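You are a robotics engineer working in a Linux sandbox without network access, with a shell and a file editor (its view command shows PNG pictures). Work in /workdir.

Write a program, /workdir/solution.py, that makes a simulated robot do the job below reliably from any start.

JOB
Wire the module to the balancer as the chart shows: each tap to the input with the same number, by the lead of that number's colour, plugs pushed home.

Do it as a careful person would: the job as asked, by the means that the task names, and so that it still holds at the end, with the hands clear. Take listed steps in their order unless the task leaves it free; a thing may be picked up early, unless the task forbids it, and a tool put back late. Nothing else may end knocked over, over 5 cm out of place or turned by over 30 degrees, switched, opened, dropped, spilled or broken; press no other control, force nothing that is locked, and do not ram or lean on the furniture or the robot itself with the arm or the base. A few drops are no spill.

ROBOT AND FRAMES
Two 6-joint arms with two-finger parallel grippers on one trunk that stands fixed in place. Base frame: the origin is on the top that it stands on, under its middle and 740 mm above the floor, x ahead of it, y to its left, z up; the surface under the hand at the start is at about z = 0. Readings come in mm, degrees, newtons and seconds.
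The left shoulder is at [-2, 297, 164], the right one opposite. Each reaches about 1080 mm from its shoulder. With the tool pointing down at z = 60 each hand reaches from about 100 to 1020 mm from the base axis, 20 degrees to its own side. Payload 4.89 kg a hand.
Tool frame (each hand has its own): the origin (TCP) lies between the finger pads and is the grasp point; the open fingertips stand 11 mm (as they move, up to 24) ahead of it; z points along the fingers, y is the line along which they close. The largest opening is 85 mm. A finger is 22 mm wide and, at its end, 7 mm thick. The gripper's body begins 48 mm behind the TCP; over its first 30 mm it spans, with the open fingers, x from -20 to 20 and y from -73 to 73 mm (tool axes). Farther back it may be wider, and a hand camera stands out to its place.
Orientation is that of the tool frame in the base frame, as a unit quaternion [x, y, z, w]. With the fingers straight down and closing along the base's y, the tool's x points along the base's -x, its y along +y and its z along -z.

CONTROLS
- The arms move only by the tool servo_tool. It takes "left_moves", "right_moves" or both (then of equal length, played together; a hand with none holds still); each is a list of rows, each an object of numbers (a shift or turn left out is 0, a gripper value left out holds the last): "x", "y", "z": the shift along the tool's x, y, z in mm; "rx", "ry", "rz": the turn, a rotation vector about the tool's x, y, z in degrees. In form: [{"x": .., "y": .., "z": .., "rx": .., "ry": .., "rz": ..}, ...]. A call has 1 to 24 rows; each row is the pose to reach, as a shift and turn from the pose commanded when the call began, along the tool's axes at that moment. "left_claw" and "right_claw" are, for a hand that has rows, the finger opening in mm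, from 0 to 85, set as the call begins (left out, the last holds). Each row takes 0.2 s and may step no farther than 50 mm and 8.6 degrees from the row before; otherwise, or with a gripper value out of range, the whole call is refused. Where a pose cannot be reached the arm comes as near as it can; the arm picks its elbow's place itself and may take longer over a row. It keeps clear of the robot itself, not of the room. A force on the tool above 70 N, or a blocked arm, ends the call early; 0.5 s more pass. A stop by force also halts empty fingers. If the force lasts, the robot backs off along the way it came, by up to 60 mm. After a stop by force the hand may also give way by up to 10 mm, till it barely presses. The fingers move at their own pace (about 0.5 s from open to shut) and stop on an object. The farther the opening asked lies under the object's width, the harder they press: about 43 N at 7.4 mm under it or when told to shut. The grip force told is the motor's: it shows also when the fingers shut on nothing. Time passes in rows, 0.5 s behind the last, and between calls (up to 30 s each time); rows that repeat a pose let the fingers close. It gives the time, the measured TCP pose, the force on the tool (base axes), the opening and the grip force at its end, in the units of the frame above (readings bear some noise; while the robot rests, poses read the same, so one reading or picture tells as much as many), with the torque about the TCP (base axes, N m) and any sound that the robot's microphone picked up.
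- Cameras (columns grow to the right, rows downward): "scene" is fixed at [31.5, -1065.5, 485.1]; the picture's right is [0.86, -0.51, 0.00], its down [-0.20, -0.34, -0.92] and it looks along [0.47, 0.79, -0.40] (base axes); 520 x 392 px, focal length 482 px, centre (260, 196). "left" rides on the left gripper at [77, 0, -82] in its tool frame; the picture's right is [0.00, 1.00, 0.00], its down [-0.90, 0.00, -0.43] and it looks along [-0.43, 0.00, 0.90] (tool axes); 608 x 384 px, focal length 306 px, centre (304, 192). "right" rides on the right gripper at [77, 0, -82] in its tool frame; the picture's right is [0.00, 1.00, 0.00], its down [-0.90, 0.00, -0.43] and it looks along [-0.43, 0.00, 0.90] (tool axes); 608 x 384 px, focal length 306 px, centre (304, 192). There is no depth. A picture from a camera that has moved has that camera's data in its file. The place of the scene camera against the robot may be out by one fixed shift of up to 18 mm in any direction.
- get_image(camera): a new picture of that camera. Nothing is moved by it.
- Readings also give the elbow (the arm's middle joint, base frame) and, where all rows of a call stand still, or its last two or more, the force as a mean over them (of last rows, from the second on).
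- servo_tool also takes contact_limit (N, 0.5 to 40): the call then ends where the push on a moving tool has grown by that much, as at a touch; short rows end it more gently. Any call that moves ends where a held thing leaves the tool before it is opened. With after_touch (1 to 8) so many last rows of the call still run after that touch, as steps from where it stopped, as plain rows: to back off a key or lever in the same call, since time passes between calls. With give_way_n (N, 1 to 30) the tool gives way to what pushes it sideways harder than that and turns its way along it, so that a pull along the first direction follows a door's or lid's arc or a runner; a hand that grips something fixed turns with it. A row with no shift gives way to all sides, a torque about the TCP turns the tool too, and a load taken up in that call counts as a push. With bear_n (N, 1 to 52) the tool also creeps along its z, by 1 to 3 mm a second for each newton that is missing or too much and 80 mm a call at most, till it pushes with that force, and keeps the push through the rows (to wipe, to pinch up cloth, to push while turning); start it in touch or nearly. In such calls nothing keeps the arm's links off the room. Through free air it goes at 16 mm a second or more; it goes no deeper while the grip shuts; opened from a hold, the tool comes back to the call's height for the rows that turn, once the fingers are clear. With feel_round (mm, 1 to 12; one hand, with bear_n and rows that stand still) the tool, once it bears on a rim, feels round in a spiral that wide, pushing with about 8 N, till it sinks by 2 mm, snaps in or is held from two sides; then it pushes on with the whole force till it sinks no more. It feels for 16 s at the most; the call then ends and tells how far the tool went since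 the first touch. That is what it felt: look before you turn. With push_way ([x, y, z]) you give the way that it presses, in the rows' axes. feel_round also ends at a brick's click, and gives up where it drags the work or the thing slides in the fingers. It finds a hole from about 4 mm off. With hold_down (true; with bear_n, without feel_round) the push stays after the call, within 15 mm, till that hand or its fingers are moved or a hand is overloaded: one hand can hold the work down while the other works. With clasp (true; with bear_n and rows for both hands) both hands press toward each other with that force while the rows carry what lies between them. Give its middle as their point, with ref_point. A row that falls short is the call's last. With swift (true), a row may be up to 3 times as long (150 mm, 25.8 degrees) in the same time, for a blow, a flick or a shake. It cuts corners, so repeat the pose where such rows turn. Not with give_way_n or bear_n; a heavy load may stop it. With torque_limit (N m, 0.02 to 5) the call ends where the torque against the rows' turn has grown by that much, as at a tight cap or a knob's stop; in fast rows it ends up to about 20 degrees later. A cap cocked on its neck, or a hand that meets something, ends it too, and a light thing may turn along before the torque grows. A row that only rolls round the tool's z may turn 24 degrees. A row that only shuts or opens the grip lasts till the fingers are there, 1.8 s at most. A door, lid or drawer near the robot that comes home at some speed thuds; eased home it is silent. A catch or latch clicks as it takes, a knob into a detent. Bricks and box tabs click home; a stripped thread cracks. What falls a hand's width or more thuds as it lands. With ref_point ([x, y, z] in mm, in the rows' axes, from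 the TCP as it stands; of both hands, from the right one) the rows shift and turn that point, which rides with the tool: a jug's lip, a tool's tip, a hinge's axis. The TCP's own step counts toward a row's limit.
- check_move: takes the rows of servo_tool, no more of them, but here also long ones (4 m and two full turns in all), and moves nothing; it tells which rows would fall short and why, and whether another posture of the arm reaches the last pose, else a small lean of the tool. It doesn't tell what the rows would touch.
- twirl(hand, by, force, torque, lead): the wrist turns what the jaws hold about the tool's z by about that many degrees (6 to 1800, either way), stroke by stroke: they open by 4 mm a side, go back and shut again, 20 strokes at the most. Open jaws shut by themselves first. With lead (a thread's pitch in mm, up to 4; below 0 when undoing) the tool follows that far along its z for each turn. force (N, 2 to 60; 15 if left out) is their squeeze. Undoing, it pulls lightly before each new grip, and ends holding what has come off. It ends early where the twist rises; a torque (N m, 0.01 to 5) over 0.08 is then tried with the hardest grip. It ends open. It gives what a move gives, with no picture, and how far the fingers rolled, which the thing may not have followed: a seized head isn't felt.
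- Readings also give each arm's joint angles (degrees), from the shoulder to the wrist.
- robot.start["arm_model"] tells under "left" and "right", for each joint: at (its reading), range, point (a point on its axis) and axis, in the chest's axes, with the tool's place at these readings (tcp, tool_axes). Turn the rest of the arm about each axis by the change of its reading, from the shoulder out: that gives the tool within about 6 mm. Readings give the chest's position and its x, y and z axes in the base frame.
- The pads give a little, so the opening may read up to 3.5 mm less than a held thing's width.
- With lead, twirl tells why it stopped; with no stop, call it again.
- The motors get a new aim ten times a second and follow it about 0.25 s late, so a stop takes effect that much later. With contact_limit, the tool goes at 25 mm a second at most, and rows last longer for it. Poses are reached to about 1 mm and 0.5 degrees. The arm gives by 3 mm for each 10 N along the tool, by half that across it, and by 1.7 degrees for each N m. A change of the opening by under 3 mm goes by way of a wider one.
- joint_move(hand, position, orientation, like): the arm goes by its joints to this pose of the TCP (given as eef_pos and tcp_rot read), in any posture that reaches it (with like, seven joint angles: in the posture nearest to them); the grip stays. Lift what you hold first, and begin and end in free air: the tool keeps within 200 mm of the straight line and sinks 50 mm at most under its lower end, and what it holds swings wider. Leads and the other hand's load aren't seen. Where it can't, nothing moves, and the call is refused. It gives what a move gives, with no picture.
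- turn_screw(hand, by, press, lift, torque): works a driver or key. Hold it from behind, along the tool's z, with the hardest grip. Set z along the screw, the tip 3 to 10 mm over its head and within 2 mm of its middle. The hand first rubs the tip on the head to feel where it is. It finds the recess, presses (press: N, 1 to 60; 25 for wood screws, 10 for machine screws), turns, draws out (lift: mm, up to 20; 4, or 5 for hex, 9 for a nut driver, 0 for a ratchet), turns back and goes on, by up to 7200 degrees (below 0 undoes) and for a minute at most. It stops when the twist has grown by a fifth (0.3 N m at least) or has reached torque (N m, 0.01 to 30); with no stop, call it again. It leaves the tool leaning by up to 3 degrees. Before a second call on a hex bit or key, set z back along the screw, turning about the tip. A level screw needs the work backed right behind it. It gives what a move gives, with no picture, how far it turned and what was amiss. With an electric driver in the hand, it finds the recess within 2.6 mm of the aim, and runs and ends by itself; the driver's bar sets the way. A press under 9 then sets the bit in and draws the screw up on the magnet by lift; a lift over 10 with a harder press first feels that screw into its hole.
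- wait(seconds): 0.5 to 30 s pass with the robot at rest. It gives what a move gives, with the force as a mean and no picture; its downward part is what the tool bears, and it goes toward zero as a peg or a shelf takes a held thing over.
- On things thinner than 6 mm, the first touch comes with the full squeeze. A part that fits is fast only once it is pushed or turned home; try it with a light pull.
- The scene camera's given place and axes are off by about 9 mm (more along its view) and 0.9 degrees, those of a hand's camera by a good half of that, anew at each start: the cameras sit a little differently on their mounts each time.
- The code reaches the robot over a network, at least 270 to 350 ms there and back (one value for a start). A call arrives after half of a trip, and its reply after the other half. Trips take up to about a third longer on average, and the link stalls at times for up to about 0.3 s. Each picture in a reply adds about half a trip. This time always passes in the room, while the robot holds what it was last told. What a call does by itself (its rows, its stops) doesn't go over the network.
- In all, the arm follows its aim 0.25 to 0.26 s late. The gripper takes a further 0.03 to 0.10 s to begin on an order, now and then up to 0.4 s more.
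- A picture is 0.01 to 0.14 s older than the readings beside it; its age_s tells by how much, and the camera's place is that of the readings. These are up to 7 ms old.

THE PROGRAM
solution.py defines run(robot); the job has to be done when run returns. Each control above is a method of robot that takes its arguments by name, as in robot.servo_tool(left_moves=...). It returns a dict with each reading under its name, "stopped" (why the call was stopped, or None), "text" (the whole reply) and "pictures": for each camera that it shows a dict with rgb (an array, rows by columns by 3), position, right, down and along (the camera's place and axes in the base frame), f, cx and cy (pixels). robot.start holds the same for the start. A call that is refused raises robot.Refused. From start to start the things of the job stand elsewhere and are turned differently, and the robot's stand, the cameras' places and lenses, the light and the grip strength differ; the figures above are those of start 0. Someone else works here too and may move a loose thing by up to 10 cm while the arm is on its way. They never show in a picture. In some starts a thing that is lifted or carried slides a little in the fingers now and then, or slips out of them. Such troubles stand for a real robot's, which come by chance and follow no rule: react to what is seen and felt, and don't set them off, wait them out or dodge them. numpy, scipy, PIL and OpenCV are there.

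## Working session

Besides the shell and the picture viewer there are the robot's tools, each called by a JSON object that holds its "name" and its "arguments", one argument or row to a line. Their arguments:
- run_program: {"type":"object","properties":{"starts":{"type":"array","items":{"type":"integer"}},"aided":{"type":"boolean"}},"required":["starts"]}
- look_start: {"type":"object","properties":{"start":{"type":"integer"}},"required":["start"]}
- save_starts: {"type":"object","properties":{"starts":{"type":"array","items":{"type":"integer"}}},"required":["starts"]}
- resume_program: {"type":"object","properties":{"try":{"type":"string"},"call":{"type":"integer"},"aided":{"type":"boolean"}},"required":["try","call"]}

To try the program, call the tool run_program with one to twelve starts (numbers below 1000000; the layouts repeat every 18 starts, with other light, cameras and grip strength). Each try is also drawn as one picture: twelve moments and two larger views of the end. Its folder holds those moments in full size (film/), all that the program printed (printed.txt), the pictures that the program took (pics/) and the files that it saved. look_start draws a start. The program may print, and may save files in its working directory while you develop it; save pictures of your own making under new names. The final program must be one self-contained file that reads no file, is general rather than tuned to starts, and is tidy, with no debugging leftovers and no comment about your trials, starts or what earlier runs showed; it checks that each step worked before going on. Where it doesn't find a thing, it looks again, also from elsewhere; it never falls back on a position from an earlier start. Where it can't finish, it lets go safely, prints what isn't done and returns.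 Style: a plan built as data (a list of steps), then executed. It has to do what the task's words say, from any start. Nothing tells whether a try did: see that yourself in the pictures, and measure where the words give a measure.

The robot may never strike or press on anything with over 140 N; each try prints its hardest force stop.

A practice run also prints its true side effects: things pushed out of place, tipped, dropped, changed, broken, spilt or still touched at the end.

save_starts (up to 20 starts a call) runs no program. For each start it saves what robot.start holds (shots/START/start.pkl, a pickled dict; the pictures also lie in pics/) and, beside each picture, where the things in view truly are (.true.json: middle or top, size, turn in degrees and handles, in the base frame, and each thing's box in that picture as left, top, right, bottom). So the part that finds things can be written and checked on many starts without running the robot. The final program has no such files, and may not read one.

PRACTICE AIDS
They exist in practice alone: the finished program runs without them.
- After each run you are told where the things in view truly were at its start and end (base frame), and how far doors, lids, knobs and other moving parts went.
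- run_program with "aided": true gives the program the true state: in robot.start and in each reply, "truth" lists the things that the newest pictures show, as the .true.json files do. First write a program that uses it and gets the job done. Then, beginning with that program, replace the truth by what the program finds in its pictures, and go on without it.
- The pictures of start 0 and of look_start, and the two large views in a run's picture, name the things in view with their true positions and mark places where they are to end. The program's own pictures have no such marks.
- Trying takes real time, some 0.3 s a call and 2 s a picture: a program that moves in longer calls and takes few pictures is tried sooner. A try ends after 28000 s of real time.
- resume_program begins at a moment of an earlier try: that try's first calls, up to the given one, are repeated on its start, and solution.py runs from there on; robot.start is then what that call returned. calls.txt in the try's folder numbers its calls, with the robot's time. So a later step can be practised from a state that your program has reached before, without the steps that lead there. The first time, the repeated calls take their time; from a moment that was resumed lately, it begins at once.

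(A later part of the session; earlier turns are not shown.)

```bash
cd /workdir && ls && wc -l src/*.py && cat e10.py && cat hooks.py
```

```text
ba0.py
ba1.py
build.py
calib0.pkl
cur
cv.py
cw.py
dv.py
e1.py
e10.py
e11.py
e12.py
e2.py
e3.py
e4.py
e5.py
e6.py
e7.py
e8.py
e9.py
ed.py
exp_base.py
fake.py
fits.pkl
hooks.py
hv.py
kin0.py
layouts.pkl
lg.py
lib.py
mont.py
pics
rect.py
runs
shots
snagposes.pkl
snags.pkl
solution.py
src
src_v1
src_v2
src_v3
src_v4
src_v5
src_v6
src_v7
src_v8
start0
t1.py
t10.py
t11.py
t12.py
t13.py
t2.py
t20.py
t21.py
t22.py
t23.py
t24.py
t25.py
t26.py
t27.py
t28.py
t3.py
t30.py
t31.py
t32.py
t33.py
t34.py
t35.py
t36.py
t37.py
t38.py
t39.py
t4.py
t40.py
t41.py
t42.py
t43.py
t4b.py
t5.py
t6.py
t7.py
t8.py
t9.py
v
vs.py
   287 src/p1_body.py
   261 src/p2_rig.py
   174 src/p3_view.py
   107 src/p4_paint.py
   312 src/p5_bench.py
   181 src/p6_plug.py
   197 src/p7_grasp.py
   454 src/p8_hands.py
   328 src/p9_job.py
  2301 total

import os
LIMIT = 420
KNOWN = {1:[('green',(393,-326,17))], 2:[('yellow',(228,-470,10))], 3:[('white',(449,-328,10)),('yellow',(225,-250,12))], 5:[('white',(177,-262,12))], 8:[('black',(515,317,20))], 9:[('blue',(509,-425,13))], 12:[('green',(447,-1,15))]}
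_mounting = Handler.mounting
def mounting(self, hand, kind, grip, ways):
    c, p = _mounting(self, hand, kind, grip, ways)
    if STATE['tag'] == 'work_free' and p: log('    mounting cost', c, 'slant', np.degrees(np.arccos(-p[-1][2, 2])), 'hinge', np.degrees(np.arccos(-(p[-1] @ grip)[2, 0])) - 10)
    return c, p
Handler.mounting = mounting
_up2 = Handler.comes_up
def comes_up(self, f):
    h = self.hold.hand
    if f > 10: log('    mounted F', self.rig.force[h], 'w', self.rig.opening[h], 'z', self.rig.at[h][2, 3], 'view', STATE['job'].bench.look(h).n)
    return _up2(self, f)
Handler.comes_up = comes_up
class Freed(Exception): pass
_lay = Job.lay_down
def lay_down(self, lead, origin):
    _lay(self, lead, origin)
    if not lead.pinched and STATE.get('freeing'): raise Freed
Job.lay_down = lay_down
_free = Job.free
def free(self, *a):
    STATE['freeing'] = True
    try: return _free(self, *a)
    finally: STATE['freeing'] = False
Job.free = free
_cands = Job.candidates
def candidates(self, lead, views):
    c = _cands(self, lead, views); return sorted(c, key=lambda f: distance(f.point, STATE['p']) > 75)
Job.candidates = candidates
def _run(robot):
    job = STATE['job'] = Job(robot); start = int(re.search(r'start_?(\d+)', os.getcwd())[1])
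    job.find_boxes(); job.read_chart()
    for colour, p in KNOWN[start % 18]:
        n = [l.colour for l in job.leads].index(colour); job.leads[n].hints = [np.array(p, float)]
        STATE['p'] = p
        try: job.execute(Step('wire lead', Job.wire, (n + 1, True), 4)); log('RESULT', colour, 'NOT freed')
        except Freed: log('RESULT', colour, 'FREED')
    job.retire()


import pickle, time, sys
LIMIT = 3600
np.set_printoptions(precision=1, suppress=True, linewidth=200)
LOG = open('log.txt', 'w', buffering=1); STATE = dict(t=0, truth=[], n=0, calls=0, tag='')
def log(*a): print(f"{STATE['t']:.0f}#{STATE['calls']}", *[round(float(x), 2) if isinstance(x, (float, np.floating)) else x for x in a], file=LOG)
def pack(v, tag):
    d = {k: x for k, x in v.__dict__.items() if k not in ('shares', 'known_depth', 'faces', 'rgb')}; d['png'] = cv2.imencode('.png', v.rgb)[1]; d['tag'] = tag; return d
class Spy:
    def __init__(s, robot): s.robot, s.start, s.Refused = robot, robot.start, robot.Refused
    def __getattr__(s, name):
        def call(**k):
            r = getattr(s.robot, name)(**k); STATE['calls'] += 1; STATE['t'] = r.get('t', STATE['t'])
            if r.get('truth'): STATE['truth'] = r['truth']
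            if STATE['t'] > LIMIT: raise TimeoutError
            extra = [l[:230] for l in r['text'].split('\n') if l and not l.startswith(('t:', 'left_', 'right_', 'chest', 'stops so', 'hardest', 'left joints', 'right joints'))]
            if 'out of reach' in r['text']:
                with open('reach.pkl', 'ab') as f: pickle.dump(dict(t=STATE['t'], text=extra, at={h: pose(r[h + '_eef_pos'], Rotation.from_quat(r[h + '_tcp_rot']).as_matrix()) for h in HANDS}, w={h: r[h + '_grip_width'] for h in HANDS}), f)
            if name != 'get_image' and extra:
                h = 'left' if 'left_moves' in k else 'right'
                log('   .', h[0], np.array(r[h + '_eef_pos']), 'F', r[h + '_wrist_force'], 'w', r[h + '_grip_width'], *[e.replace('the force on the tool changed by as much as was asked', 'LIMIT').split('; the commanded')[0] for e in extra])
            return r
        return call
def true_near(T, colour):
    c = carry(T, [0, 0, 9]); tr = STATE['truth']; tr = tr if isinstance(tr, list) else tr.get('things', [])
    P = [np.array(x['centre']) for x in tr if x['name'].startswith(colour + ' plug')]
    P = [p - c for p in P if distance(p, c) < 25]
    return ('true-est', P[0]) if P else ()
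_look = Bench.look
def look(self, hand, T=None):
    v = _look(self, hand, T); v.n = STATE['n']; STATE['n'] += 1
    with open(f'view{v.n:03d}.pkl', 'wb') as f: pickle.dump(dict(pack(v, STATE['tag']), rows=dict(self.rows), t=STATE['t']), f)
    return v
Bench.look = look
_fit_held = fit_held
def fit_held(views, colour, tool, grip, kind):
    g, q = _fit_held(views, colour, tool, grip, kind)
    log('  held', colour, kind, [v.n for v in views], 'q', q, 'tip moved', carry(g, [0, 0, 34]) - carry(grip, [0, 0, 34]), 'deg', angle_between(g, grip), *true_near(tool @ g, colour))
    with open('fits.pkl', 'ab') as f: pickle.dump(dict(what='held', views=[v.n for v in views], colour=colour, tool=tool, grip=grip, kind=kind, T=tool @ g, q=q), f)
    return g, q
_fit_plug = fit_plug
def fit_plug(views, colour, point, things, strips, holes):
    fit = _fit_plug(views, colour, point, things, strips, holes)
    log('  fit', colour, [v.n for v in views], fit.T[:3, 3], 'q', fit.quality, 'lead', fit.lead, 'pin z', fit.T[2, 2], 'boot z', fit.T[2, 0], 'root', min(s.gap(carry(fit.T, LEAD_ROOT)) for s in strips), *true_near(fit.T, colour))
    with open('fits.pkl', 'ab') as f: pickle.dump(dict(what='fit', views=[v.n for v in views], colour=colour, point=point, T=fit.T, q=fit.quality), f)
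    return fit
_furnish = Bench.furnish
def furnish(self):
    _furnish(self); pickle.dump(dict(rows=self.rows, chart=self.chart, mounts=self.rig.mount, mat=self.rig.mat), open('bench.pkl', 'wb'))
Bench.furnish = furnish
def traced(cls, name, show=lambda *a: ()):
    f = getattr(cls, name)
    def g(self, *a):
        STATE['tag'] = name; log(name, *show(self, *a))
        try: return f(self, *a)
        except Trouble as t: log('  TROUBLE in', name, ':', t); raise
    setattr(cls, name, g)
traced(Job, 'locate', lambda s, l: ('=====', l.colour, [k.box for k in s.open_sockets(l)], 'stuck', l.stuck, 'pinched', l.pinched)); traced(Job, 'connect'); traced(Job, 'free')
traced(Job, 'study', lambda s, l, p: (p,))
traced(Handler, 'seize', lambda s, g, T, c, co, a, st=None: (g.kind, g.hand, 'merit', g.merit, 'open', g.opening, 'slant', np.degrees(np.arccos(-g.T[2, 2])), 'wound', int(co.bend), int(wrapped(heading(T) - co.start)), 'anchor', a))
traced(Handler, 'brush'); traced(Handler, 'lift'); traced(Handler, 'work_free', lambda s, k, w: (carry(inverse(k.T), carry(s.plug(), BOOT_END)), w, s.rig.opening[s.hold.hand], 'F', s.rig.force[s.hold.hand]))
traced(Handler, 'receive', lambda s, k, g: (s.plug()[:3, 3],)); traced(Handler, 'tow', lambda s, p, side: (p,)); traced(Bench, 'find_module_again')
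_shut = Handler.shut
def shut(self, hand, kind): r = _shut(self, hand, kind); r or log('  shut', hand, kind, self.rig.opening[hand]); return r
Handler.shut = shut
_follow = Bench.keep_to_rings
def follow_module(self, views):
    old = self.rows['module'].copy(); r = _follow(self, views); d = (self.rows['module'] - old) * [1, 1, 57.3]
    if not r or np.abs(d).max() > 1: log('  module', r, d)
    return r
Bench.keep_to_rings = follow_module
_label = Bench.label_seen
def label_seen(self, view):
    r = _label(self, view); log('  label', view.n, None if r is None else (r - self.rows['module']) * [1, 1, 57.3]); return r
Bench.label_seen = label_seen
_travel = Rig.travel
def travel(self, hand, goal, claw=None):
    try: return _travel(self, hand, goal, claw)
    except NoWay:
        if hand in self.loads or self.loads:
            log('  noway', hand, goal[:3, 3], 'from', self.aim[hand][:3, 3])
            with open('noway.pkl', 'ab') as f: pickle.dump(dict(t=STATE['t'], hand=hand, goal=goal, claw=claw, aim=dict(self.aim), opening=dict(self.opening), loads={h: tuple(l) for h, l in self.loads.items()}), f)
        raise
Rig.travel = travel
traced(Handler, 'hand_over'); traced(Handler, 'insert', lambda s, k: (k,)); traced(Handler, 'put_down', lambda s, p, o: (p,)); traced(Handler, 'give_up')
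_press = Handler.press
def press(self, k): r = _press(self, k); log('press', k, r, 'HIGH' if r > HOME_WITHIN else 'MISSING' if r < -3.5 else ''); return r
Handler.press = press
_push = Handler.push_in
def push_in(self, home): n = self.rig.times_heard('snap'); _push(self, home); log('  pushed', self.height(home), 'snap', self.rig.times_heard('snap') - n, 'F', self.rig.force[self.hold.hand][2], 'boot', int(heading(home)), 'winding', int(self.hold.winding(self.rig.at[self.hold.hand])[0]), 'view', self.bench.look(self.hold.hand).n if self.height(home) > HOME_WITHIN else '')
_gauge = Handler.gauge
def gauge(self, k, home): g = self.hold.grip; r = _gauge(self, k, home); log('  gauge', r, (self.hold.grip - g)[2, 3]); return r
Handler.gauge = gauge
_up = Handler.comes_up
def comes_up(self, f): r = _up(self, f); log('  comes up', r, 'w', self.rig.opening[self.hold.hand]); return r
Handler.comes_up = comes_up
Handler.push_in = push_in
_run = run
def run(robot):
    try: _run(Spy(robot))
    except TimeoutError: print('dev time limit')
    finally: import resource; log('cpu', time.process_time(), 'MB', resource.getrusage(0).ru_maxrss // 1000)
def print(*a, file=None, _print=print, **k):
    if file is None:
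        log('PRINT', *a)
        if not a[0].startswith('wire lead'): _print(*a)
    else: _print(*a, file=file, **k)
```

```bash
cd /workdir && cat src/p7*.py src/p8*.py
```

```text
# ---------------------------------------------------------------- grasps

TIP = fingertip(0)
WIDTHS = {"top": (11.3, 14.0), "pin": (2.6, 5.2), "body": (10.5, 19.0), "lead": (0.7, 7.5),
          "sides": (11.3, 16.0), "length": (45.0, 52.0), "ends": (29.0, 36.0)}
OPENINGS, SHUT_TO = {"sides": 26, "length": 58, "ends": 40}, {"sides": 4, "length": 40, "ends": 22}
GRID = (np.indices((12, 12)).reshape(2, -1).T - 5.5) / 6
FACES = {kind: [np.insert(GRID, axis, side, axis=1) * BODY for side in (-1, 1)] for kind, axis in (("sides", 1), ("ends", 2))}
FACES["length"] = [FACES["ends"][0], np.insert(4 * GRID, 2, PIN_TIP, axis=1)]
Grasp = namedtuple("Grasp", "merit kind hand T opening")
Course = namedtuple("Course", "far_end start bend")


def clutter(views, T, colour, reach):
    """Points on leads and other plugs within reach of this plug, and which of them have its colour."""
    shape = (reach + 1, reach + 1, reach // 3 + 15)
    corner = np.array([T[0, 3] - reach, T[1, 3] - reach, max(T[2, 3] - shape[2], 2)])
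    cells = np.indices(shape, np.int16).reshape(3, -1).T
    parts = [Box(T, 2 * BODY + 2), Box(T @ pose([0, 0, 25]), [6, 6, 21])]
    for view in views:
        painted = view.shares[..., :BACKDROP].max(axis=2) > 50
        cells = np.vstack([some[view.sample(painted, view.project(corner + 2 * some)) | ~view.sees(corner + 2 * some, 0)]
                           for some in np.array_split(cells, len(cells) // 50000 + 1)])
    alive, votes = np.ones((len(cells), 8), bool), np.zeros((len(cells), 8), np.int8)
    for view in views:
        points = corner + 2 * cells
        shares = view.shares[..., :8].copy()
        shares[..., PAINT_INDEX["yellow"]] += view.shares[..., PAINT_INDEX["gold"]]
        shares = cv2.morphologyEx(shares, cv2.MORPH_OPEN, np.ones((3, 3), np.uint8))
        pixels = view.project(points)
        body, pin = (part.hit(view.eye, points - view.eye)[0] for part in parts)
        seen = view.sees(points, 0) & (np.minimum(body, pin) > 1)
        alive &= ~seen[:, None] | (view.sample(shares, pixels) > 100)
        telling = np.tile(seen[:, None], 8)
        telling[:, PAINT_INDEX["white"]] &= np.isinf(view.sample(view.known_depth, pixels))
        telling[:, PAINT_INDEX["yellow"]] &= np.isinf(pin)
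        telling[:, PAINT_INDEX[colour]] &= np.isinf(body)
        cells, alive, votes = (a[alive.any(axis=1)] for a in (cells, alive, votes + telling))
    points = corner + 2.0 * cells
    alive &= (votes >= 2) & (np.min([part.gap(points) for part in parts], axis=0) > 2)[:, None]
    for flags in alive.T:
        grid = np.zeros(shape, bool)
        grid[tuple(cells[flags].T)] = True
        lumps = ndimage.label(grid, np.ones((3, 3, 3)))[0][tuple(cells[flags].T)]
        flags[flags] = np.bincount(lumps)[lumps] >= 16
    return points[alive.any(axis=1)], alive[alive.any(axis=1), PAINT_INDEX[colour]]


def lead_course(T, lead, far_end):
    """Where the plug's lead ends, its bearing a little way from the plug, and the angle between the two."""
    here, way = carry(T, LEAD_ROOT), T[:3, 0]
    for _ in range(7):
        offsets = lead - here
        lengths = np.linalg.norm(offsets, axis=1)
        ahead = offsets[(lengths > 6) & (lengths < 14) & (offsets @ way > 0.4 * lengths)]
        if len(ahead) >= 3:
            here, way = here + ahead.mean(axis=0), unit(ahead.mean(axis=0))
    run = (here - T[:3, 3] + 50 * way) * [1, 1, 0]
    start = bearing(run) if np.linalg.norm(run) > 25 else heading(T)
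    if far_end is None:
        far_end = T[:3, 3] + turn(UP, start) @ [250, 0, 0]
    return Course(far_end, start, wrapped(start - bearing(far_end - T[:3, 3])))


def reaching(point, z, x, depth):
    """The tool pose whose fingertips reach this far past the point."""
    return pose(point + (depth - TIP) * unit(z), frame(z, x))


def top_grips(pitches=(0,), depths=(24,)):
    """Grips from behind on the narrow sides of the body, as tool poses in the plug's frame."""
    return [reaching(np.array([0, 0, depth - 11 * abs(np.sin(np.radians(pitch))) - BODY[2]]), turn([0, 1, 0], pitch) @ UP,
                     np.array([side, 0.0, 0.0]), 0) for side in (-1, 1) for pitch in pitches for depth in depths]


def off_the_mat(tool, opening):
    """The tool pose, drawn back as far as it takes for the fingertips to clear the mat, and how far that is."""
    lowest = carry(tool, finger_points(opening))[:, 2].min()
    by = max(0.9 - lowest, 0) / max(-tool[2, 2], 0.1)
    return backed(tool, by), by


def grasp_options(T, lead, leaning):
    """Ways to take a plug, as (kind, tool pose, opening, cost); lead holds points on its lead."""
    pin, options = T[:3, 2], []
    for grip in top_grips((0, -16, 16, -32, 32), (24, 18, 14)):
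        cost = 2.5 * (grip[0, 0] > 0) + 5 * abs(grip[0, 2]) + 0.2 * abs(grip[2, 3] + 16)
        options += [("top", T @ grip, opening, cost + 0.2 * (23 - opening)) for opening in (23, 19)]
    if abs(pin[2]) < 0.8:
        square, upright = frame(pin, -UP)[:, 0], np.degrees(np.arcsin(pin[2]))
        for roll, pitch in itertools.product((0, -12, 12, -25, 25, -40, 40), (0, upright, -14, 14, -28, 28)):
            z = turn(pin, roll) @ turn(np.cross(pin, square), pitch) @ square
            for along, depth, opening in itertools.product((29, 31, 33), (3.5, 7), (17, 11)):
                tool, _ = off_the_mat(reaching(carry(T, [0, 0, along]), z, -pin, depth), opening)
                held = carry(inverse(tool) @ T, PIN_POINTS)
                hold = np.sort(np.minimum(TIP - held[:, 2], 5) * (np.abs(held[:, 0]) < 11.5))[-4:]
                if hold.min() > 1.6:
                    options.append(("pin", tool, opening, 6 + 0.04 * abs(pitch) + 0.5 * (along - 29) - 0.8 * hold.mean()
                                    + 0.25 * (17 - opening)))
    for axis, along, side, lean in itertools.product((0, 1), (0, -9), (-1, 1), (0, -30, 30)):
        if abs(T[2, axis]) < 0.6 and (axis, along) != (0, 0):
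            z = turn(T[:3, axis], lean) @ frame(T[:3, axis], -UP)[:, 0]
            tool, by = off_the_mat(reaching(carry(T, [0, 0, along]), z, side * np.cross(T[:3, axis], z), 5), 25)
            options += [("body", backed(tool, more), 25, 11 + 0.3 * (by + more)) for more in (0, 3) if by + more < 6]
    boot = carry(T, LEAD_ROOT)
    leans = [-UP] + [turn(UP, yaw) @ turn([0, 1, 0], 28) @ -UP for yaw in range(0, 360, 90) if leaning]
    _, firsts = np.unique(lead // 9, axis=0, return_index=True)
    for point in lead[firsts]:
        near = lead[np.linalg.norm(lead - point, axis=1) < 9]
        if len(near) >= 10:
            point = near.mean(axis=0)
            _, extent, (way, *_) = np.linalg.svd(near - point, full_matrices=False)
            if extent[1] < 0.55 * extent[0]:
                for side, z, (depth, opening) in itertools.product((-1, 1), leans, ((9, 19), (7, 13), (3, 13))):
                    if abs(z @ way) < 0.8:
                        tool, by = off_the_mat(reaching(point, z, side * way, depth), opening)
                        cost = 12.5 + 0.06 * distance(point, boot) - 0.3 * (depth - by) - 0.1 * (opening - 13)
                        options.append(("lead", tool, opening, cost))
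    return options


def face_options(T, kind, places, least):
    """Ways to close on two opposite faces of a plug, covering at least these shares of them.

    The places are those of the fingertips: how far aside of the second face's middle, and how far past it."""
    faces, options = carry(T, FACES[kind]), []
    first, second = faces.mean(axis=1)
    square, tip = unit(second - first), fingertip(distance(first, second))
    for closing in (square, unit(square * [1, 1, 0.5]), turn(UP, -10) @ square, turn(UP, 10) @ square):
        middle = second + closing * ((first - second) @ closing) / 2
        for lean, side, (aside, depth) in itertools.product(range(-48, 49, 12), (-1, 1), places):
            z = turn(closing, lean) @ frame(closing, -UP)[:, 0]
            x = side * np.cross(closing, z)
            tool = reaching(middle + aside * x, z, x, depth + TIP - tip)
            local = carry(inverse(tool), faces)
            cover = np.mean((np.abs(local[..., 0]) < 11) & (local[..., 2] < tip), axis=1)
            if all(cover > least) and carry(tool, finger_points(round(distance(first, second))))[:, 2].min() > 0:
                options.append((kind, tool, OPENINGS[kind], 90 * (1 - closing @ square) - 25 * min(*cover, 0.75)))
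    return options


def freeing_options(T):
    """Ways to take a plug whose boot points into a strip: by its narrow sides, by its whole length, or by its body's ends."""
    return (face_options(T, "sides", list(itertools.product((0, -4, 4), (1, 4, 7, 10))), 0.42)
            + face_options(T, "length", list(itertools.product((0, -3.5, 3.5, -7, 7), (4, 7))), (0.4, 0.85))
            + face_options(T, "ends", [(aside, -2) for aside in (0, -4, 4, -7, 7)], 0.2))


@functools.cache
def finger_points(opening):
    """Points on the outside of both fingers (tool frame)."""
    cells = np.array(list(itertools.product((-1, 0, 1), (-1, 1), (-0.3, 0.3, 0.7, 1))))
    points = np.vstack([middle + cells * size / 2 for middle, size in list(finger_blocks(opening))[:2]])
    return np.vstack([points, points * [1, -1, 1]])


def rank_grasps(rig, T, options, points, own, most=300):
    """Those of the ways to take this plug that the hands can make, the best first; points lie on what is in the way."""
    things = [solid for solid in rig.solids if solid.gap(T[:3, 3]) < 200]
    plug = carry(T, np.vstack([np.mgrid[-1:1.1:0.5, -1:1.1:0.5, -1:1.1:0.25].reshape(3, -1).T * BODY, BOOT_POINTS[:4]]))
    rated = []
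    apart = ~own | (Box(T @ pose([12, 0, BOOT_AT]), [16, 4, 4]).gap(points) > 5)
    points, own = points[apart], own[apart]
    for kind, tool, opening, cost in options:
        slant = np.degrees(np.arccos(np.clip(-tool[2, 2], -1, 1)))
        fingers = carry(tool, finger_points(opening))
        room = min([thing.gap(fingers).min() for thing in things] + [9])
        if slant > 52 or fingers[:, 2].min() < 0.6 or room < 0.8:
            continue
        back = inverse(tool)
        widths = {"pin": (4, opening), "lead": (4, opening), "sides": (opening,)}.get(kind, ())
        if any(hand_gap(carry(back, plug), width).min() < 1.2 for width in widths):
            continue
        local = carry(back, points)
        local, same = (a[(np.abs(local[:, 0]) < 19) & (local[:, 2] < TIP + 4)] for a in (local, own))
        if kind == "lead":
            local = local[~same | (np.abs(local[:, 1]) > 5)]
        gaps = np.sort(np.append(hand_gap(local, opening), [9] * 5))
        caught = (np.abs(local[:, 0]) < 11.5) & (np.abs(local[:, 1]) < opening / 2) & (local[:, 2] < TIP - 0.5)
        caught &= np.abs(local[:, 1]) > SHUT_TO.get(kind, 0) / 2 + 2 * (kind in ("length", "ends")) - 0.1
        merit = np.clip(gaps[4], 0, 3) + 1.2 * min(room, 3) - cost - 0.07 * slant
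        merit -= 7 * min(np.sum(gaps < 0) / 25, 1.5) + 13 * min(caught.sum() / 16, 1)
        rated.append((merit, kind, tool, opening))
    rated = sorted(rated, key=lambda option: -option[0])
    grasps = []
    for hand, kind in itertools.product(HANDS, WIDTHS):
        best = [option for option in rated if option[1] == kind][:most]
        if best:
            tools = np.array([option[2] for option in best])
            opening = OPENINGS.get(kind, 20)
            clear = np.all([rig.gap(hand, tools @ pose([0, 0, -by]), opening, -1) > 0 for by in (0, 25, 60)], axis=0)
            far = 0.004 * distance(T[:3, 3], SHOULDER * [1, -SIDE[hand], 0])
            grasps += [Grasp(merit - far, kind, hand, tool, opening)
                       for (merit, _, tool, opening), ok in zip(best, clear) if ok]
    return sorted(grasps, key=lambda grasp: -grasp.merit)


# ---------------------------------------------------------------- handling

PUSH_LIMIT, HOVER, RELEASE, WELCOME = 22.0, 66.0, 20.5, 30.0
HOME_WITHIN, INSERT_TRIES = 1.0, 5
SEAT_YAWS = (0, -12, 12, -35, 35, -60, 60, -90, 90, -120, 120, -145, 145, -168, 168, 180)
PULL_LENGTH, HARDEST_PULL = 50.0, 40.0
Seat = namedtuple("Seat", "cost yaw winding")


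def mountings(T, kind, strip, twisted):
    """Ways to swing a plug whose lead is pinched in the strip round the end of its boot, till it stands above that.

    It may roll between the fingers, and is best twisted by so many degrees.
    Gives costs and paths, as if it did not roll; the cheapest first."""
    root, boot, hinge, ways = carry(T, BOOT_END), T[:3, 0], np.eye(3)[1 if kind == "sides" else 2], []
    goal = carry(strip.T, np.clip(carry(inverse(strip.T), root), [-14, -80, 6], [14, 80, 99]))
    axis, angle = np.cross(boot, -UP), max(np.degrees(np.arccos(-boot[2])) - 10, 0)
    for twist, rolled in itertools.product(range(-90, 91, 45), (0, 0.25, 0.5, 0.75, 1, 1.25)):
        roll = -rolled * angle * (unit(axis) @ T[:3, :3] @ hinge)
        shares = [(k / 7 * (1 + 0.12 * rolled), 0) for k in range(1, 8)] + [(1, k / 4) for k in range(1, 5)]
        stops = [pose(goal, turn(axis, part * angle) @ turn(boot, share * twist)) @ pose(-root) @ T
                 @ pose(axes=turn(hinge, part * roll)) for part, share in shares]
        path = [T for A, B in itertools.pairwise([T] + stops) for T in straight(A, B, 3)]
        ways.append((0.03 * abs(abs(twist) - twisted) + 0.06 * abs(roll), np.array(path)))
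    return sorted(ways, key=lambda way: way[0])


class Hold:
    """A plug in a hand.  It keeps count of how far the plug's turns wind its lead round it, for a lead
    that is wound by over half a turn gets under the plug and keeps it from going home."""

    def __init__(self, hand, kind, tool, T, course):
        self.hand, self.kind, self.tool, self.course = hand, kind, tool, course
        self.grip = inverse(tool) @ T
        if kind in PINCHED:
            middle, pin = PINCHED[kind].mean(axis=0), self.grip[:3, 2]
            boot = np.cross([0, np.sign(self.grip[1, 1]), 0], pin) if kind == "top" else self.grip[:3, 0]
            squared = frame(pin * [1, 0, 1], boot)
            self.grip = pose(carry(self.grip, middle) * [1, 0, 1] - squared @ middle, squared)

    def hang(self):
        """How much lead there is between the fingers and the plug."""
        return distance(self.grip[:3, 3], UP * TIP) if self.kind == "lead" else 0.0

    def winding(self, tools):
        """The winding in degrees with the hand at these poses; at 0 the boot points to the lead's far end."""
        (far_end, start, bend), first, plugs = self.course, self.tool @ self.grip, tools @ self.grip
        swing = wrist_yaw(self.hand, tools) - wrist_yaw(self.hand, self.tool)
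        turned = swing + wrapped(heading(plugs) - heading(first) - swing)
        circled = wrapped(bearing(far_end - plugs[..., :3, 3]) - bearing(far_end - first[:3, 3]))
        return bend + wrapped(heading(first) - start) + turned - circled

    def passed(self, tool, taking):
        """The other hand's hold once it has taken the plug over; the poses are of this hand and of that."""
        T = tool @ self.grip
< truncated lines 255-384 >
...Way):
                rig.park(OTHER[hand], [tool, above])
                self.carry_to(above)
                rig.line(hand, tool, 5, contact_limit=6)
                return self.let_go(25)
        raise NoWay("there is no way to lay the plug down")

    def give_up(self):
        """Lower whatever is held till it rests on something, and let it go."""
        rig, hand = self.rig, self.hold.hand
        if rig.opening[hand] > 0.5:
            other = rig.standing(OTHER[hand])
            way = [shifted(rig.aim[hand], UP * -by) for by in range(0, 300, 5)]
            way = list(itertools.takewhile(lambda T: rig.gap(hand, T, 25, 6, other)[0] > 0, way))
            if way:
                rig.play({hand: way}, contact_limit=5)
        self.let_go(25)

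    # -------- plugs that are stuck

    def tow(self, stuck, side):
        """Walk the held plug outward, so that the lead drags its other plug from where it is stuck into the open."""
        x, y = self.bench.rows["balancer"][:2]
        places = np.mgrid[-100:451:50, 250:701:50, 110:111].reshape(3, -1).T * [1, side, 1] + [x, y, 0]
        dragged = places + unit(stuck - places) * np.minimum(np.linalg.norm(stuck - places, axis=1), LEASH)[:, None]
        order = np.argsort(np.linalg.norm(dragged - [x + 95, y + side * 280, 0], axis=1))
        for place, yaw in itertools.product(places[order[:40]], (0, -45, 45)):
            with contextlib.suppress(NoWay):
                return self.carry_to(pose(place, turn(UP, yaw) @ self.rig.aim[self.hold.hand][:3, :3]))

    def mounting(self, hand, kind, grip, ways):
        """Of these ways to swing a plug, the first that the hand can follow with this grip: its cost and the hand's poses."""
        def clear(poses):
            gaps = [self.rig.gap(hand, moved, OPENINGS[kind], -1) for moved in (poses, poses @ pose([0, 0, -50]))]
            return (np.minimum(*gaps) > 0) & (poses[:, 2, 2] < -0.4)

        ends = np.array([poses[-1] for _, poses in ways]) @ inverse(grip)
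        for k in np.flatnonzero(clear(ends) & clear(pose(UP * PULL_LENGTH) @ ends))[:8]:
            path = ways[k][1] @ inverse(grip)
            if clear(path[2::2]).all():
                return ways[k][0], list(path)
        return 30.0, []

    def comes_up(self, limit):
        """Whether the held plug can be lifted with less than this force; if not it is put back."""
        rig, hand = self.rig, self.hold.hand
        start = rig.aim[hand]
        risen = self.nudge(UP * PULL_LENGTH, 2.2, contact_limit=limit) and np.linalg.norm(rig.force[hand]) < 7
        if self.holds() and not risen:
            rig.line(hand, start, 10)
        return risen and self.holds()

    def work_free(self, strip, twisted):
        """Draw the held plug's lead out of the strip that pinches it: straight up, with the plug above the pinch."""
        rig, hold = self.rig, self.hold
        ways = mountings(rig.aim[hold.hand] @ hold.grip, hold.kind, strip, twisted)
        path = self.mounting(hold.hand, hold.kind, hold.grip, ways)[1]
        rig.play({hold.hand: [rig.aim[hold.hand]] + path}, contact_limit=30)
        return self.holds() and self.comes_up(HARDEST_PULL)

    # -------- passing from hand to hand

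    def seats(self, hand, grip, socket):
        """The yaws at which this hand can seat a plug that it holds like this, and its poses there; or None."""
        yaws = np.array([yaw for yaw in SEAT_YAWS if self.bench.boot_has_room(socket, yaw)])
        tools = np.array([self.bench.seated(socket, yaw) for yaw in yaws]) @ inverse(grip)
        clear = np.all([self.rig.gap(hand, pose(UP * by) @ tools, RELEASE, 1) > 0 for by in (0, HOVER)], axis=0)
        return (yaws[clear], tools[clear]) if clear.any() else None

    def takers(self, hand, socket):
        """The grips from behind (tool in the plug's frame) with which this hand can seat the plug, with their seats."""
        ways = [(grip, self.seats(hand, inverse(grip), socket)) for grip in top_grips()]
        return [(grip, seats) for grip, seats in ways if seats is not None]

    def prospect(self, hold, socket, takers):
        """What it would cost to seat a plug from this hold; None if it would have to be laid down first."""
        if hold.kind == "top":
            seats = self.seats(hold.hand, hold.grip, socket)
            return seats and hold.best_seat(seats).cost
        takers = hold.fitting(takers, 2) if hold.kind == "pin" else []
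        if not takers:
            return None
        place = (hold.tool[:3, 3] + self.bench.seated(socket)[:3, 3]) / 2 * [1, 1, 0] + UP * 185
        tools = np.array([pose(place, axes) for axes in hold.offers((-30, 30), (45,))]) @ inverse(hold.grip)
        return min([hold.passing_cost(tool, *taker) for tool in tools[solve_arm(hold.hand, tools)[1] > 0]
                    for taker in takers], default=5.0)

    def meetings(self, socket):
        """Poses of the plug in the air at which the other hand can take it over, and its grips; the best first."""
        rig, hold = self.rig, self.hold
        giver, taker, anchor = hold.hand, OTHER[hold.hand], rig.loads[hold.hand].anchor
        target, here = self.bench.seated(socket)[:3, 3], self.plug()[:3, 3]
        places = np.mgrid[20:171:75, -300:301:60, 140:231:45].reshape(3, -1).T + self.bench.rows["balancer"] * [1, 1, 0]
        cost = np.linalg.norm(places - here, axis=1) + np.linalg.norm(places - target, axis=1) + 0.6 * places[:, 2]
        cost += 2 * np.maximum((places[:, 1] - target[1]) * np.sign(target[1] - here[1]), 0)
        usable = np.min([space.gap(places) for space in rig.loose], axis=0) > 55
        if anchor is not None:
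            usable &= np.linalg.norm(places - anchor, axis=1) < LEASH - 45
        found, takers = [], hold.fitting(self.takers(taker, socket), 0)
        offers, wrist = hold.offers(range(-60, 61, 20), (35, 45, 55)), rig.standing(giver).joints[0, 5]
        for k in [k for k in np.argsort(cost) if usable[k] and takers]:
            poses = np.array([pose(places[k], axes) for axes in offers])
            tools = poses @ inverse(hold.grip)
            giving, leaving = posture(giver, tools, 22), rig.gap(giver, tools @ pose([0, 0, -70]), 22)
            gaps = np.minimum(rig.gap(giver, tools, 22, 15), leaving)
            costs = cost[k] + 0.2 * np.abs(giving.joints[:, 5] - wrist) + 100 * np.abs(poses[:, 2, 2] + 0.707)
            for grip, seats in takers:
                room = np.min([gaps] + [rig.gap(taker, poses @ backed(grip, by), WELCOME, 15, giving) for by in (0, 75)], axis=0)
                options = [(costs[n] - 8 * min(room[n], 12) + 40 * hold.passing_cost(tools[n], grip, seats), poses[n], grip)
                           for n in np.flatnonzero(room > 0)]
                found += sorted(options, key=lambda option: option[0])[:1]
            if len(found) >= 12:
                break
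        return [option[1:] for option in sorted(found, key=lambda option: option[0])]

    def hand_over(self, socket):
        """Pass the plug, held by its pin, to the other hand, which takes it from behind."""
        tried = []
        for _ in range(6):
            for meeting, grip in self.meetings(socket):
                if all(distance(meeting[:3, 3], place) > 1 for place in tried):
                    tried.append(meeting[:3, 3])
                    with contextlib.suppress(NoWay):
                        self.carry_to(meeting @ inverse(self.hold.grip))
                        return self.receive(socket, grip)
                    break
        raise Trouble("the plug could not be handed over")

    def receive(self, socket, grip):
        rig, bench, hold = self.rig, self.bench, self.hold
        giver, taker = hold.hand, OTHER[hold.hand]
        views, takers, giving = [bench.look(giver)], self.takers(taker, socket), rig.standing(giver)
        for _ in range(3):
            standby = backed(self.plug() @ grip, 70)
            rig.travel(taker, standby, WELCOME)
            views.append(bench.look(taker))
            self.measure(views)
            T = self.plug()
            grips = [(hold.passing_cost(rig.at[giver], way, seats) + 0.03 * angle_between(T @ way, standby), way)
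                     for way, seats in takers
                     if rig.gap(taker, [T @ backed(way, by) for by in (0, 35, 70)], WELCOME, 5, giving).min() > -3]
            if not grips:
                raise NoWay("the other hand cannot reach the plug")
            grip = min(grips, key=lambda option: option[0])[1]
            if angle_between(T @ grip, standby) < 20:
                break
        else:
            rig.travel(taker, backed(T @ grip, 70), WELCOME)
        rig.line(taker, backed(T @ grip, 40), 20)
        reached = self.approach(taker, T @ grip, 5)
        taken = hold.passed(rig.at[giver], rig.at[taker])
        if not (reached and self.shut(taker, "top")):
            self.withdraw(taker, WELCOME, 70)
            self.check_hold()
            raise NoWay("the other hand did not get hold of the plug")
        self.hold, rig.loads[taker] = taken, rig.loads.pop(giver)
        self.withdraw(giver, 22, 70)
        self.check_hold()

    # -------- seating

    def height(self, home):
        return self.plug()[2, 3] - home[2, 3]

    def over(self, home, height):
        """The tool pose that holds the plug at this height above its home."""
        return shifted(home @ inverse(self.hold.grip), UP * height)

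    def inspect(self, socket):
        """Measure the grip, with the hand's own camera and from the side.  Gives the row of sockets as seen, or None."""
        bench, hand, T = self.bench, self.hold.hand, self.plug()
        views = [bench.look(hand)]
        with contextlib.suppress(Trouble):
            views.append(bench.near_look(OTHER[hand], carry(T, [0, 0, 25]),
                                         lambda ways: 80 * np.minimum(np.abs(ways @ T[:3, 1]), 0.78), 200.0))
        rows = [bench.row_seen(view, socket.box) for view in views]
        row = next((row for row in rows if row is not None), None)
        for view, own in zip(views, rows):
            if own is not None:
                view.move(bench.seated(socket, 0, row)[:3, 3] - bench.seated(socket, 0, own)[:3, 3])
        self.measure(views)
        if socket.box == "module":
            bench.follow_module(views)
        return row

    def gauge(self, socket, home):
        """Touch the box beside the socket with the pin, to learn just how far it stands out.  False if it is held up."""
        rig, hold = self.rig, self.hold
        beside = shifted(self.over(home, PIN_LENGTH + 5), -10 * self.bench.seated(socket)[:3, 0])
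        if rig.gap(hold.hand, self.over(home, 0), RELEASE, -9, rig.standing(OTHER[hold.hand]))[0] < 0:
            rig.park(OTHER[hold.hand], [self.over(home, 0)])
        if not rig.line(hold.hand, beside, contact_limit=CARRY_LIMIT):
            return False
        self.nudge(UP * -11, 1.5, contact_limit=5)
        error = self.height(home) - PIN_LENGTH
        if rig.stopped and -3 < error < 4:
            hold.grip = inverse(rig.at[hold.hand]) @ shifted(self.plug(), UP * -error)
        self.nudge(UP * 4)
        return True

    def push_in(self, home):
        """Lower the pin into the socket and push; if it binds, let the plug right itself and push again."""
        rig, hand = self.rig, self.hold.hand
        if not rig.settle(hand, self.over(home, PIN_LENGTH + 3), 0.55, CARRY_LIMIT):
            return
        self.nudge(UP * -10.5, 2, contact_limit=6)
        if self.height(home) > PIN_LENGTH - 4:
            self.nudge(UP * 2)
            rig.play({hand: [rig.aim[hand]] * 2}, bear_n=16, feel_round=4, push_way=list(-rig.aim[hand][2, :3]))
        if self.height(home) < PIN_LENGTH - 4:
            self.nudge(UP * -(self.height(home) + 10), 3, contact_limit=PUSH_LIMIT)
        if 3.3 < self.height(home) < 9:
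            rig.claw(hand, 17)
            rig.claw(hand, 0)
            self.nudge(UP * -(self.height(home) + 10), 3, contact_limit=PUSH_LIMIT)
        self.check_hold()

    def brush(self, socket, home):
        """Draw the plug out and sweep round the socket with its pin, to push aside a lead that lies there."""
        rig, hand = self.rig, self.hold.hand
        self.nudge(UP * (PIN_LENGTH + 5 - self.height(home)), 4)
        if rig.settle(hand, self.over(home, PIN_LENGTH + 1.2), 0.55, CARRY_LIMIT):
            middle, axes = rig.aim[hand], self.bench.seated(socket)[:3, :3]
            spiral = [shifted(middle, axes @ (turn(UP, 30 * k)[0] * [14, 8, 0]) * min(k / 8, 1)) for k in range(1, 22)]
            rig.play({hand: spiral + [middle]}, contact_limit=6)

    def insert(self, socket):
        """Carry the plug, held from behind, to its socket and push it home.  If a lead gets under it, it is
        drawn out and tried at another yaw; in the end it is left standing in the socket as far as it goes."""
        rig, bench, hold, shunned = self.rig, self.bench, self.hold, []
        for tries_left in range(INSERT_TRIES)[::-1]:
            seats = self.seats(hold.hand, hold.grip, socket)
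            if seats is None:
                raise Trouble(f"the {hold.hand} hand cannot reach the socket")
            seat = hold.best_seat(seats, shunned)
            home = bench.seated(socket, seat.yaw)
            rig.park(OTHER[hold.hand], [self.over(home, 0), self.over(home, 80)])
            self.carry_to(self.over(home, HOVER))
            home = bench.seated(socket, seat.yaw, self.inspect(socket))
            if distance(home[:2, 3], self.plug()[:2, 3]) > 25:
                continue
            if self.gauge(socket, home):
                self.push_in(home)
            if HOME_WITHIN < self.height(home) < 5:
                if shunned:
                    self.brush(socket, home)
                    self.push_in(home)
                shunned.append(seat.winding)
            if self.height(home) < (HOME_WITHIN if tries_left else 9):
                return self.let_go(RELEASE)
            self.nudge(UP * (HOVER - self.height(home)), 6)
            self.check_hold()
        raise Trouble("the plug does not go in")

    def press(self, socket):
        """Push on the back of the plug in this socket with shut fingers.  Gives its height above its home."""
        rig, home = self.rig, self.bench.seated(socket)
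        for hand, side in itertools.product(hands_for(home[:3, 3]), (-1, 1)):
            tool = reaching(carry(home, -UP * BODY[2]), -UP, side * home[:3, 0], 0)
            if rig.gap(hand, [tool, backed(tool, 40)], 0, 1).min() > 0:
                rig.park(OTHER[hand], [tool, backed(tool, 40)])
                rig.travel(hand, backed(tool, 40), 0)
                rig.settle(hand, backed(tool, 18), 1.2, PUSH_LIMIT)
                rig.line(hand, backed(tool, -11), 3, contact_limit=PUSH_LIMIT)
                height = rig.at[hand][2, 3] - tool[2, 3]
                rig.line(hand, backed(tool, 50), 25)
                return height
        raise Trouble("no hand can press the plug")
```

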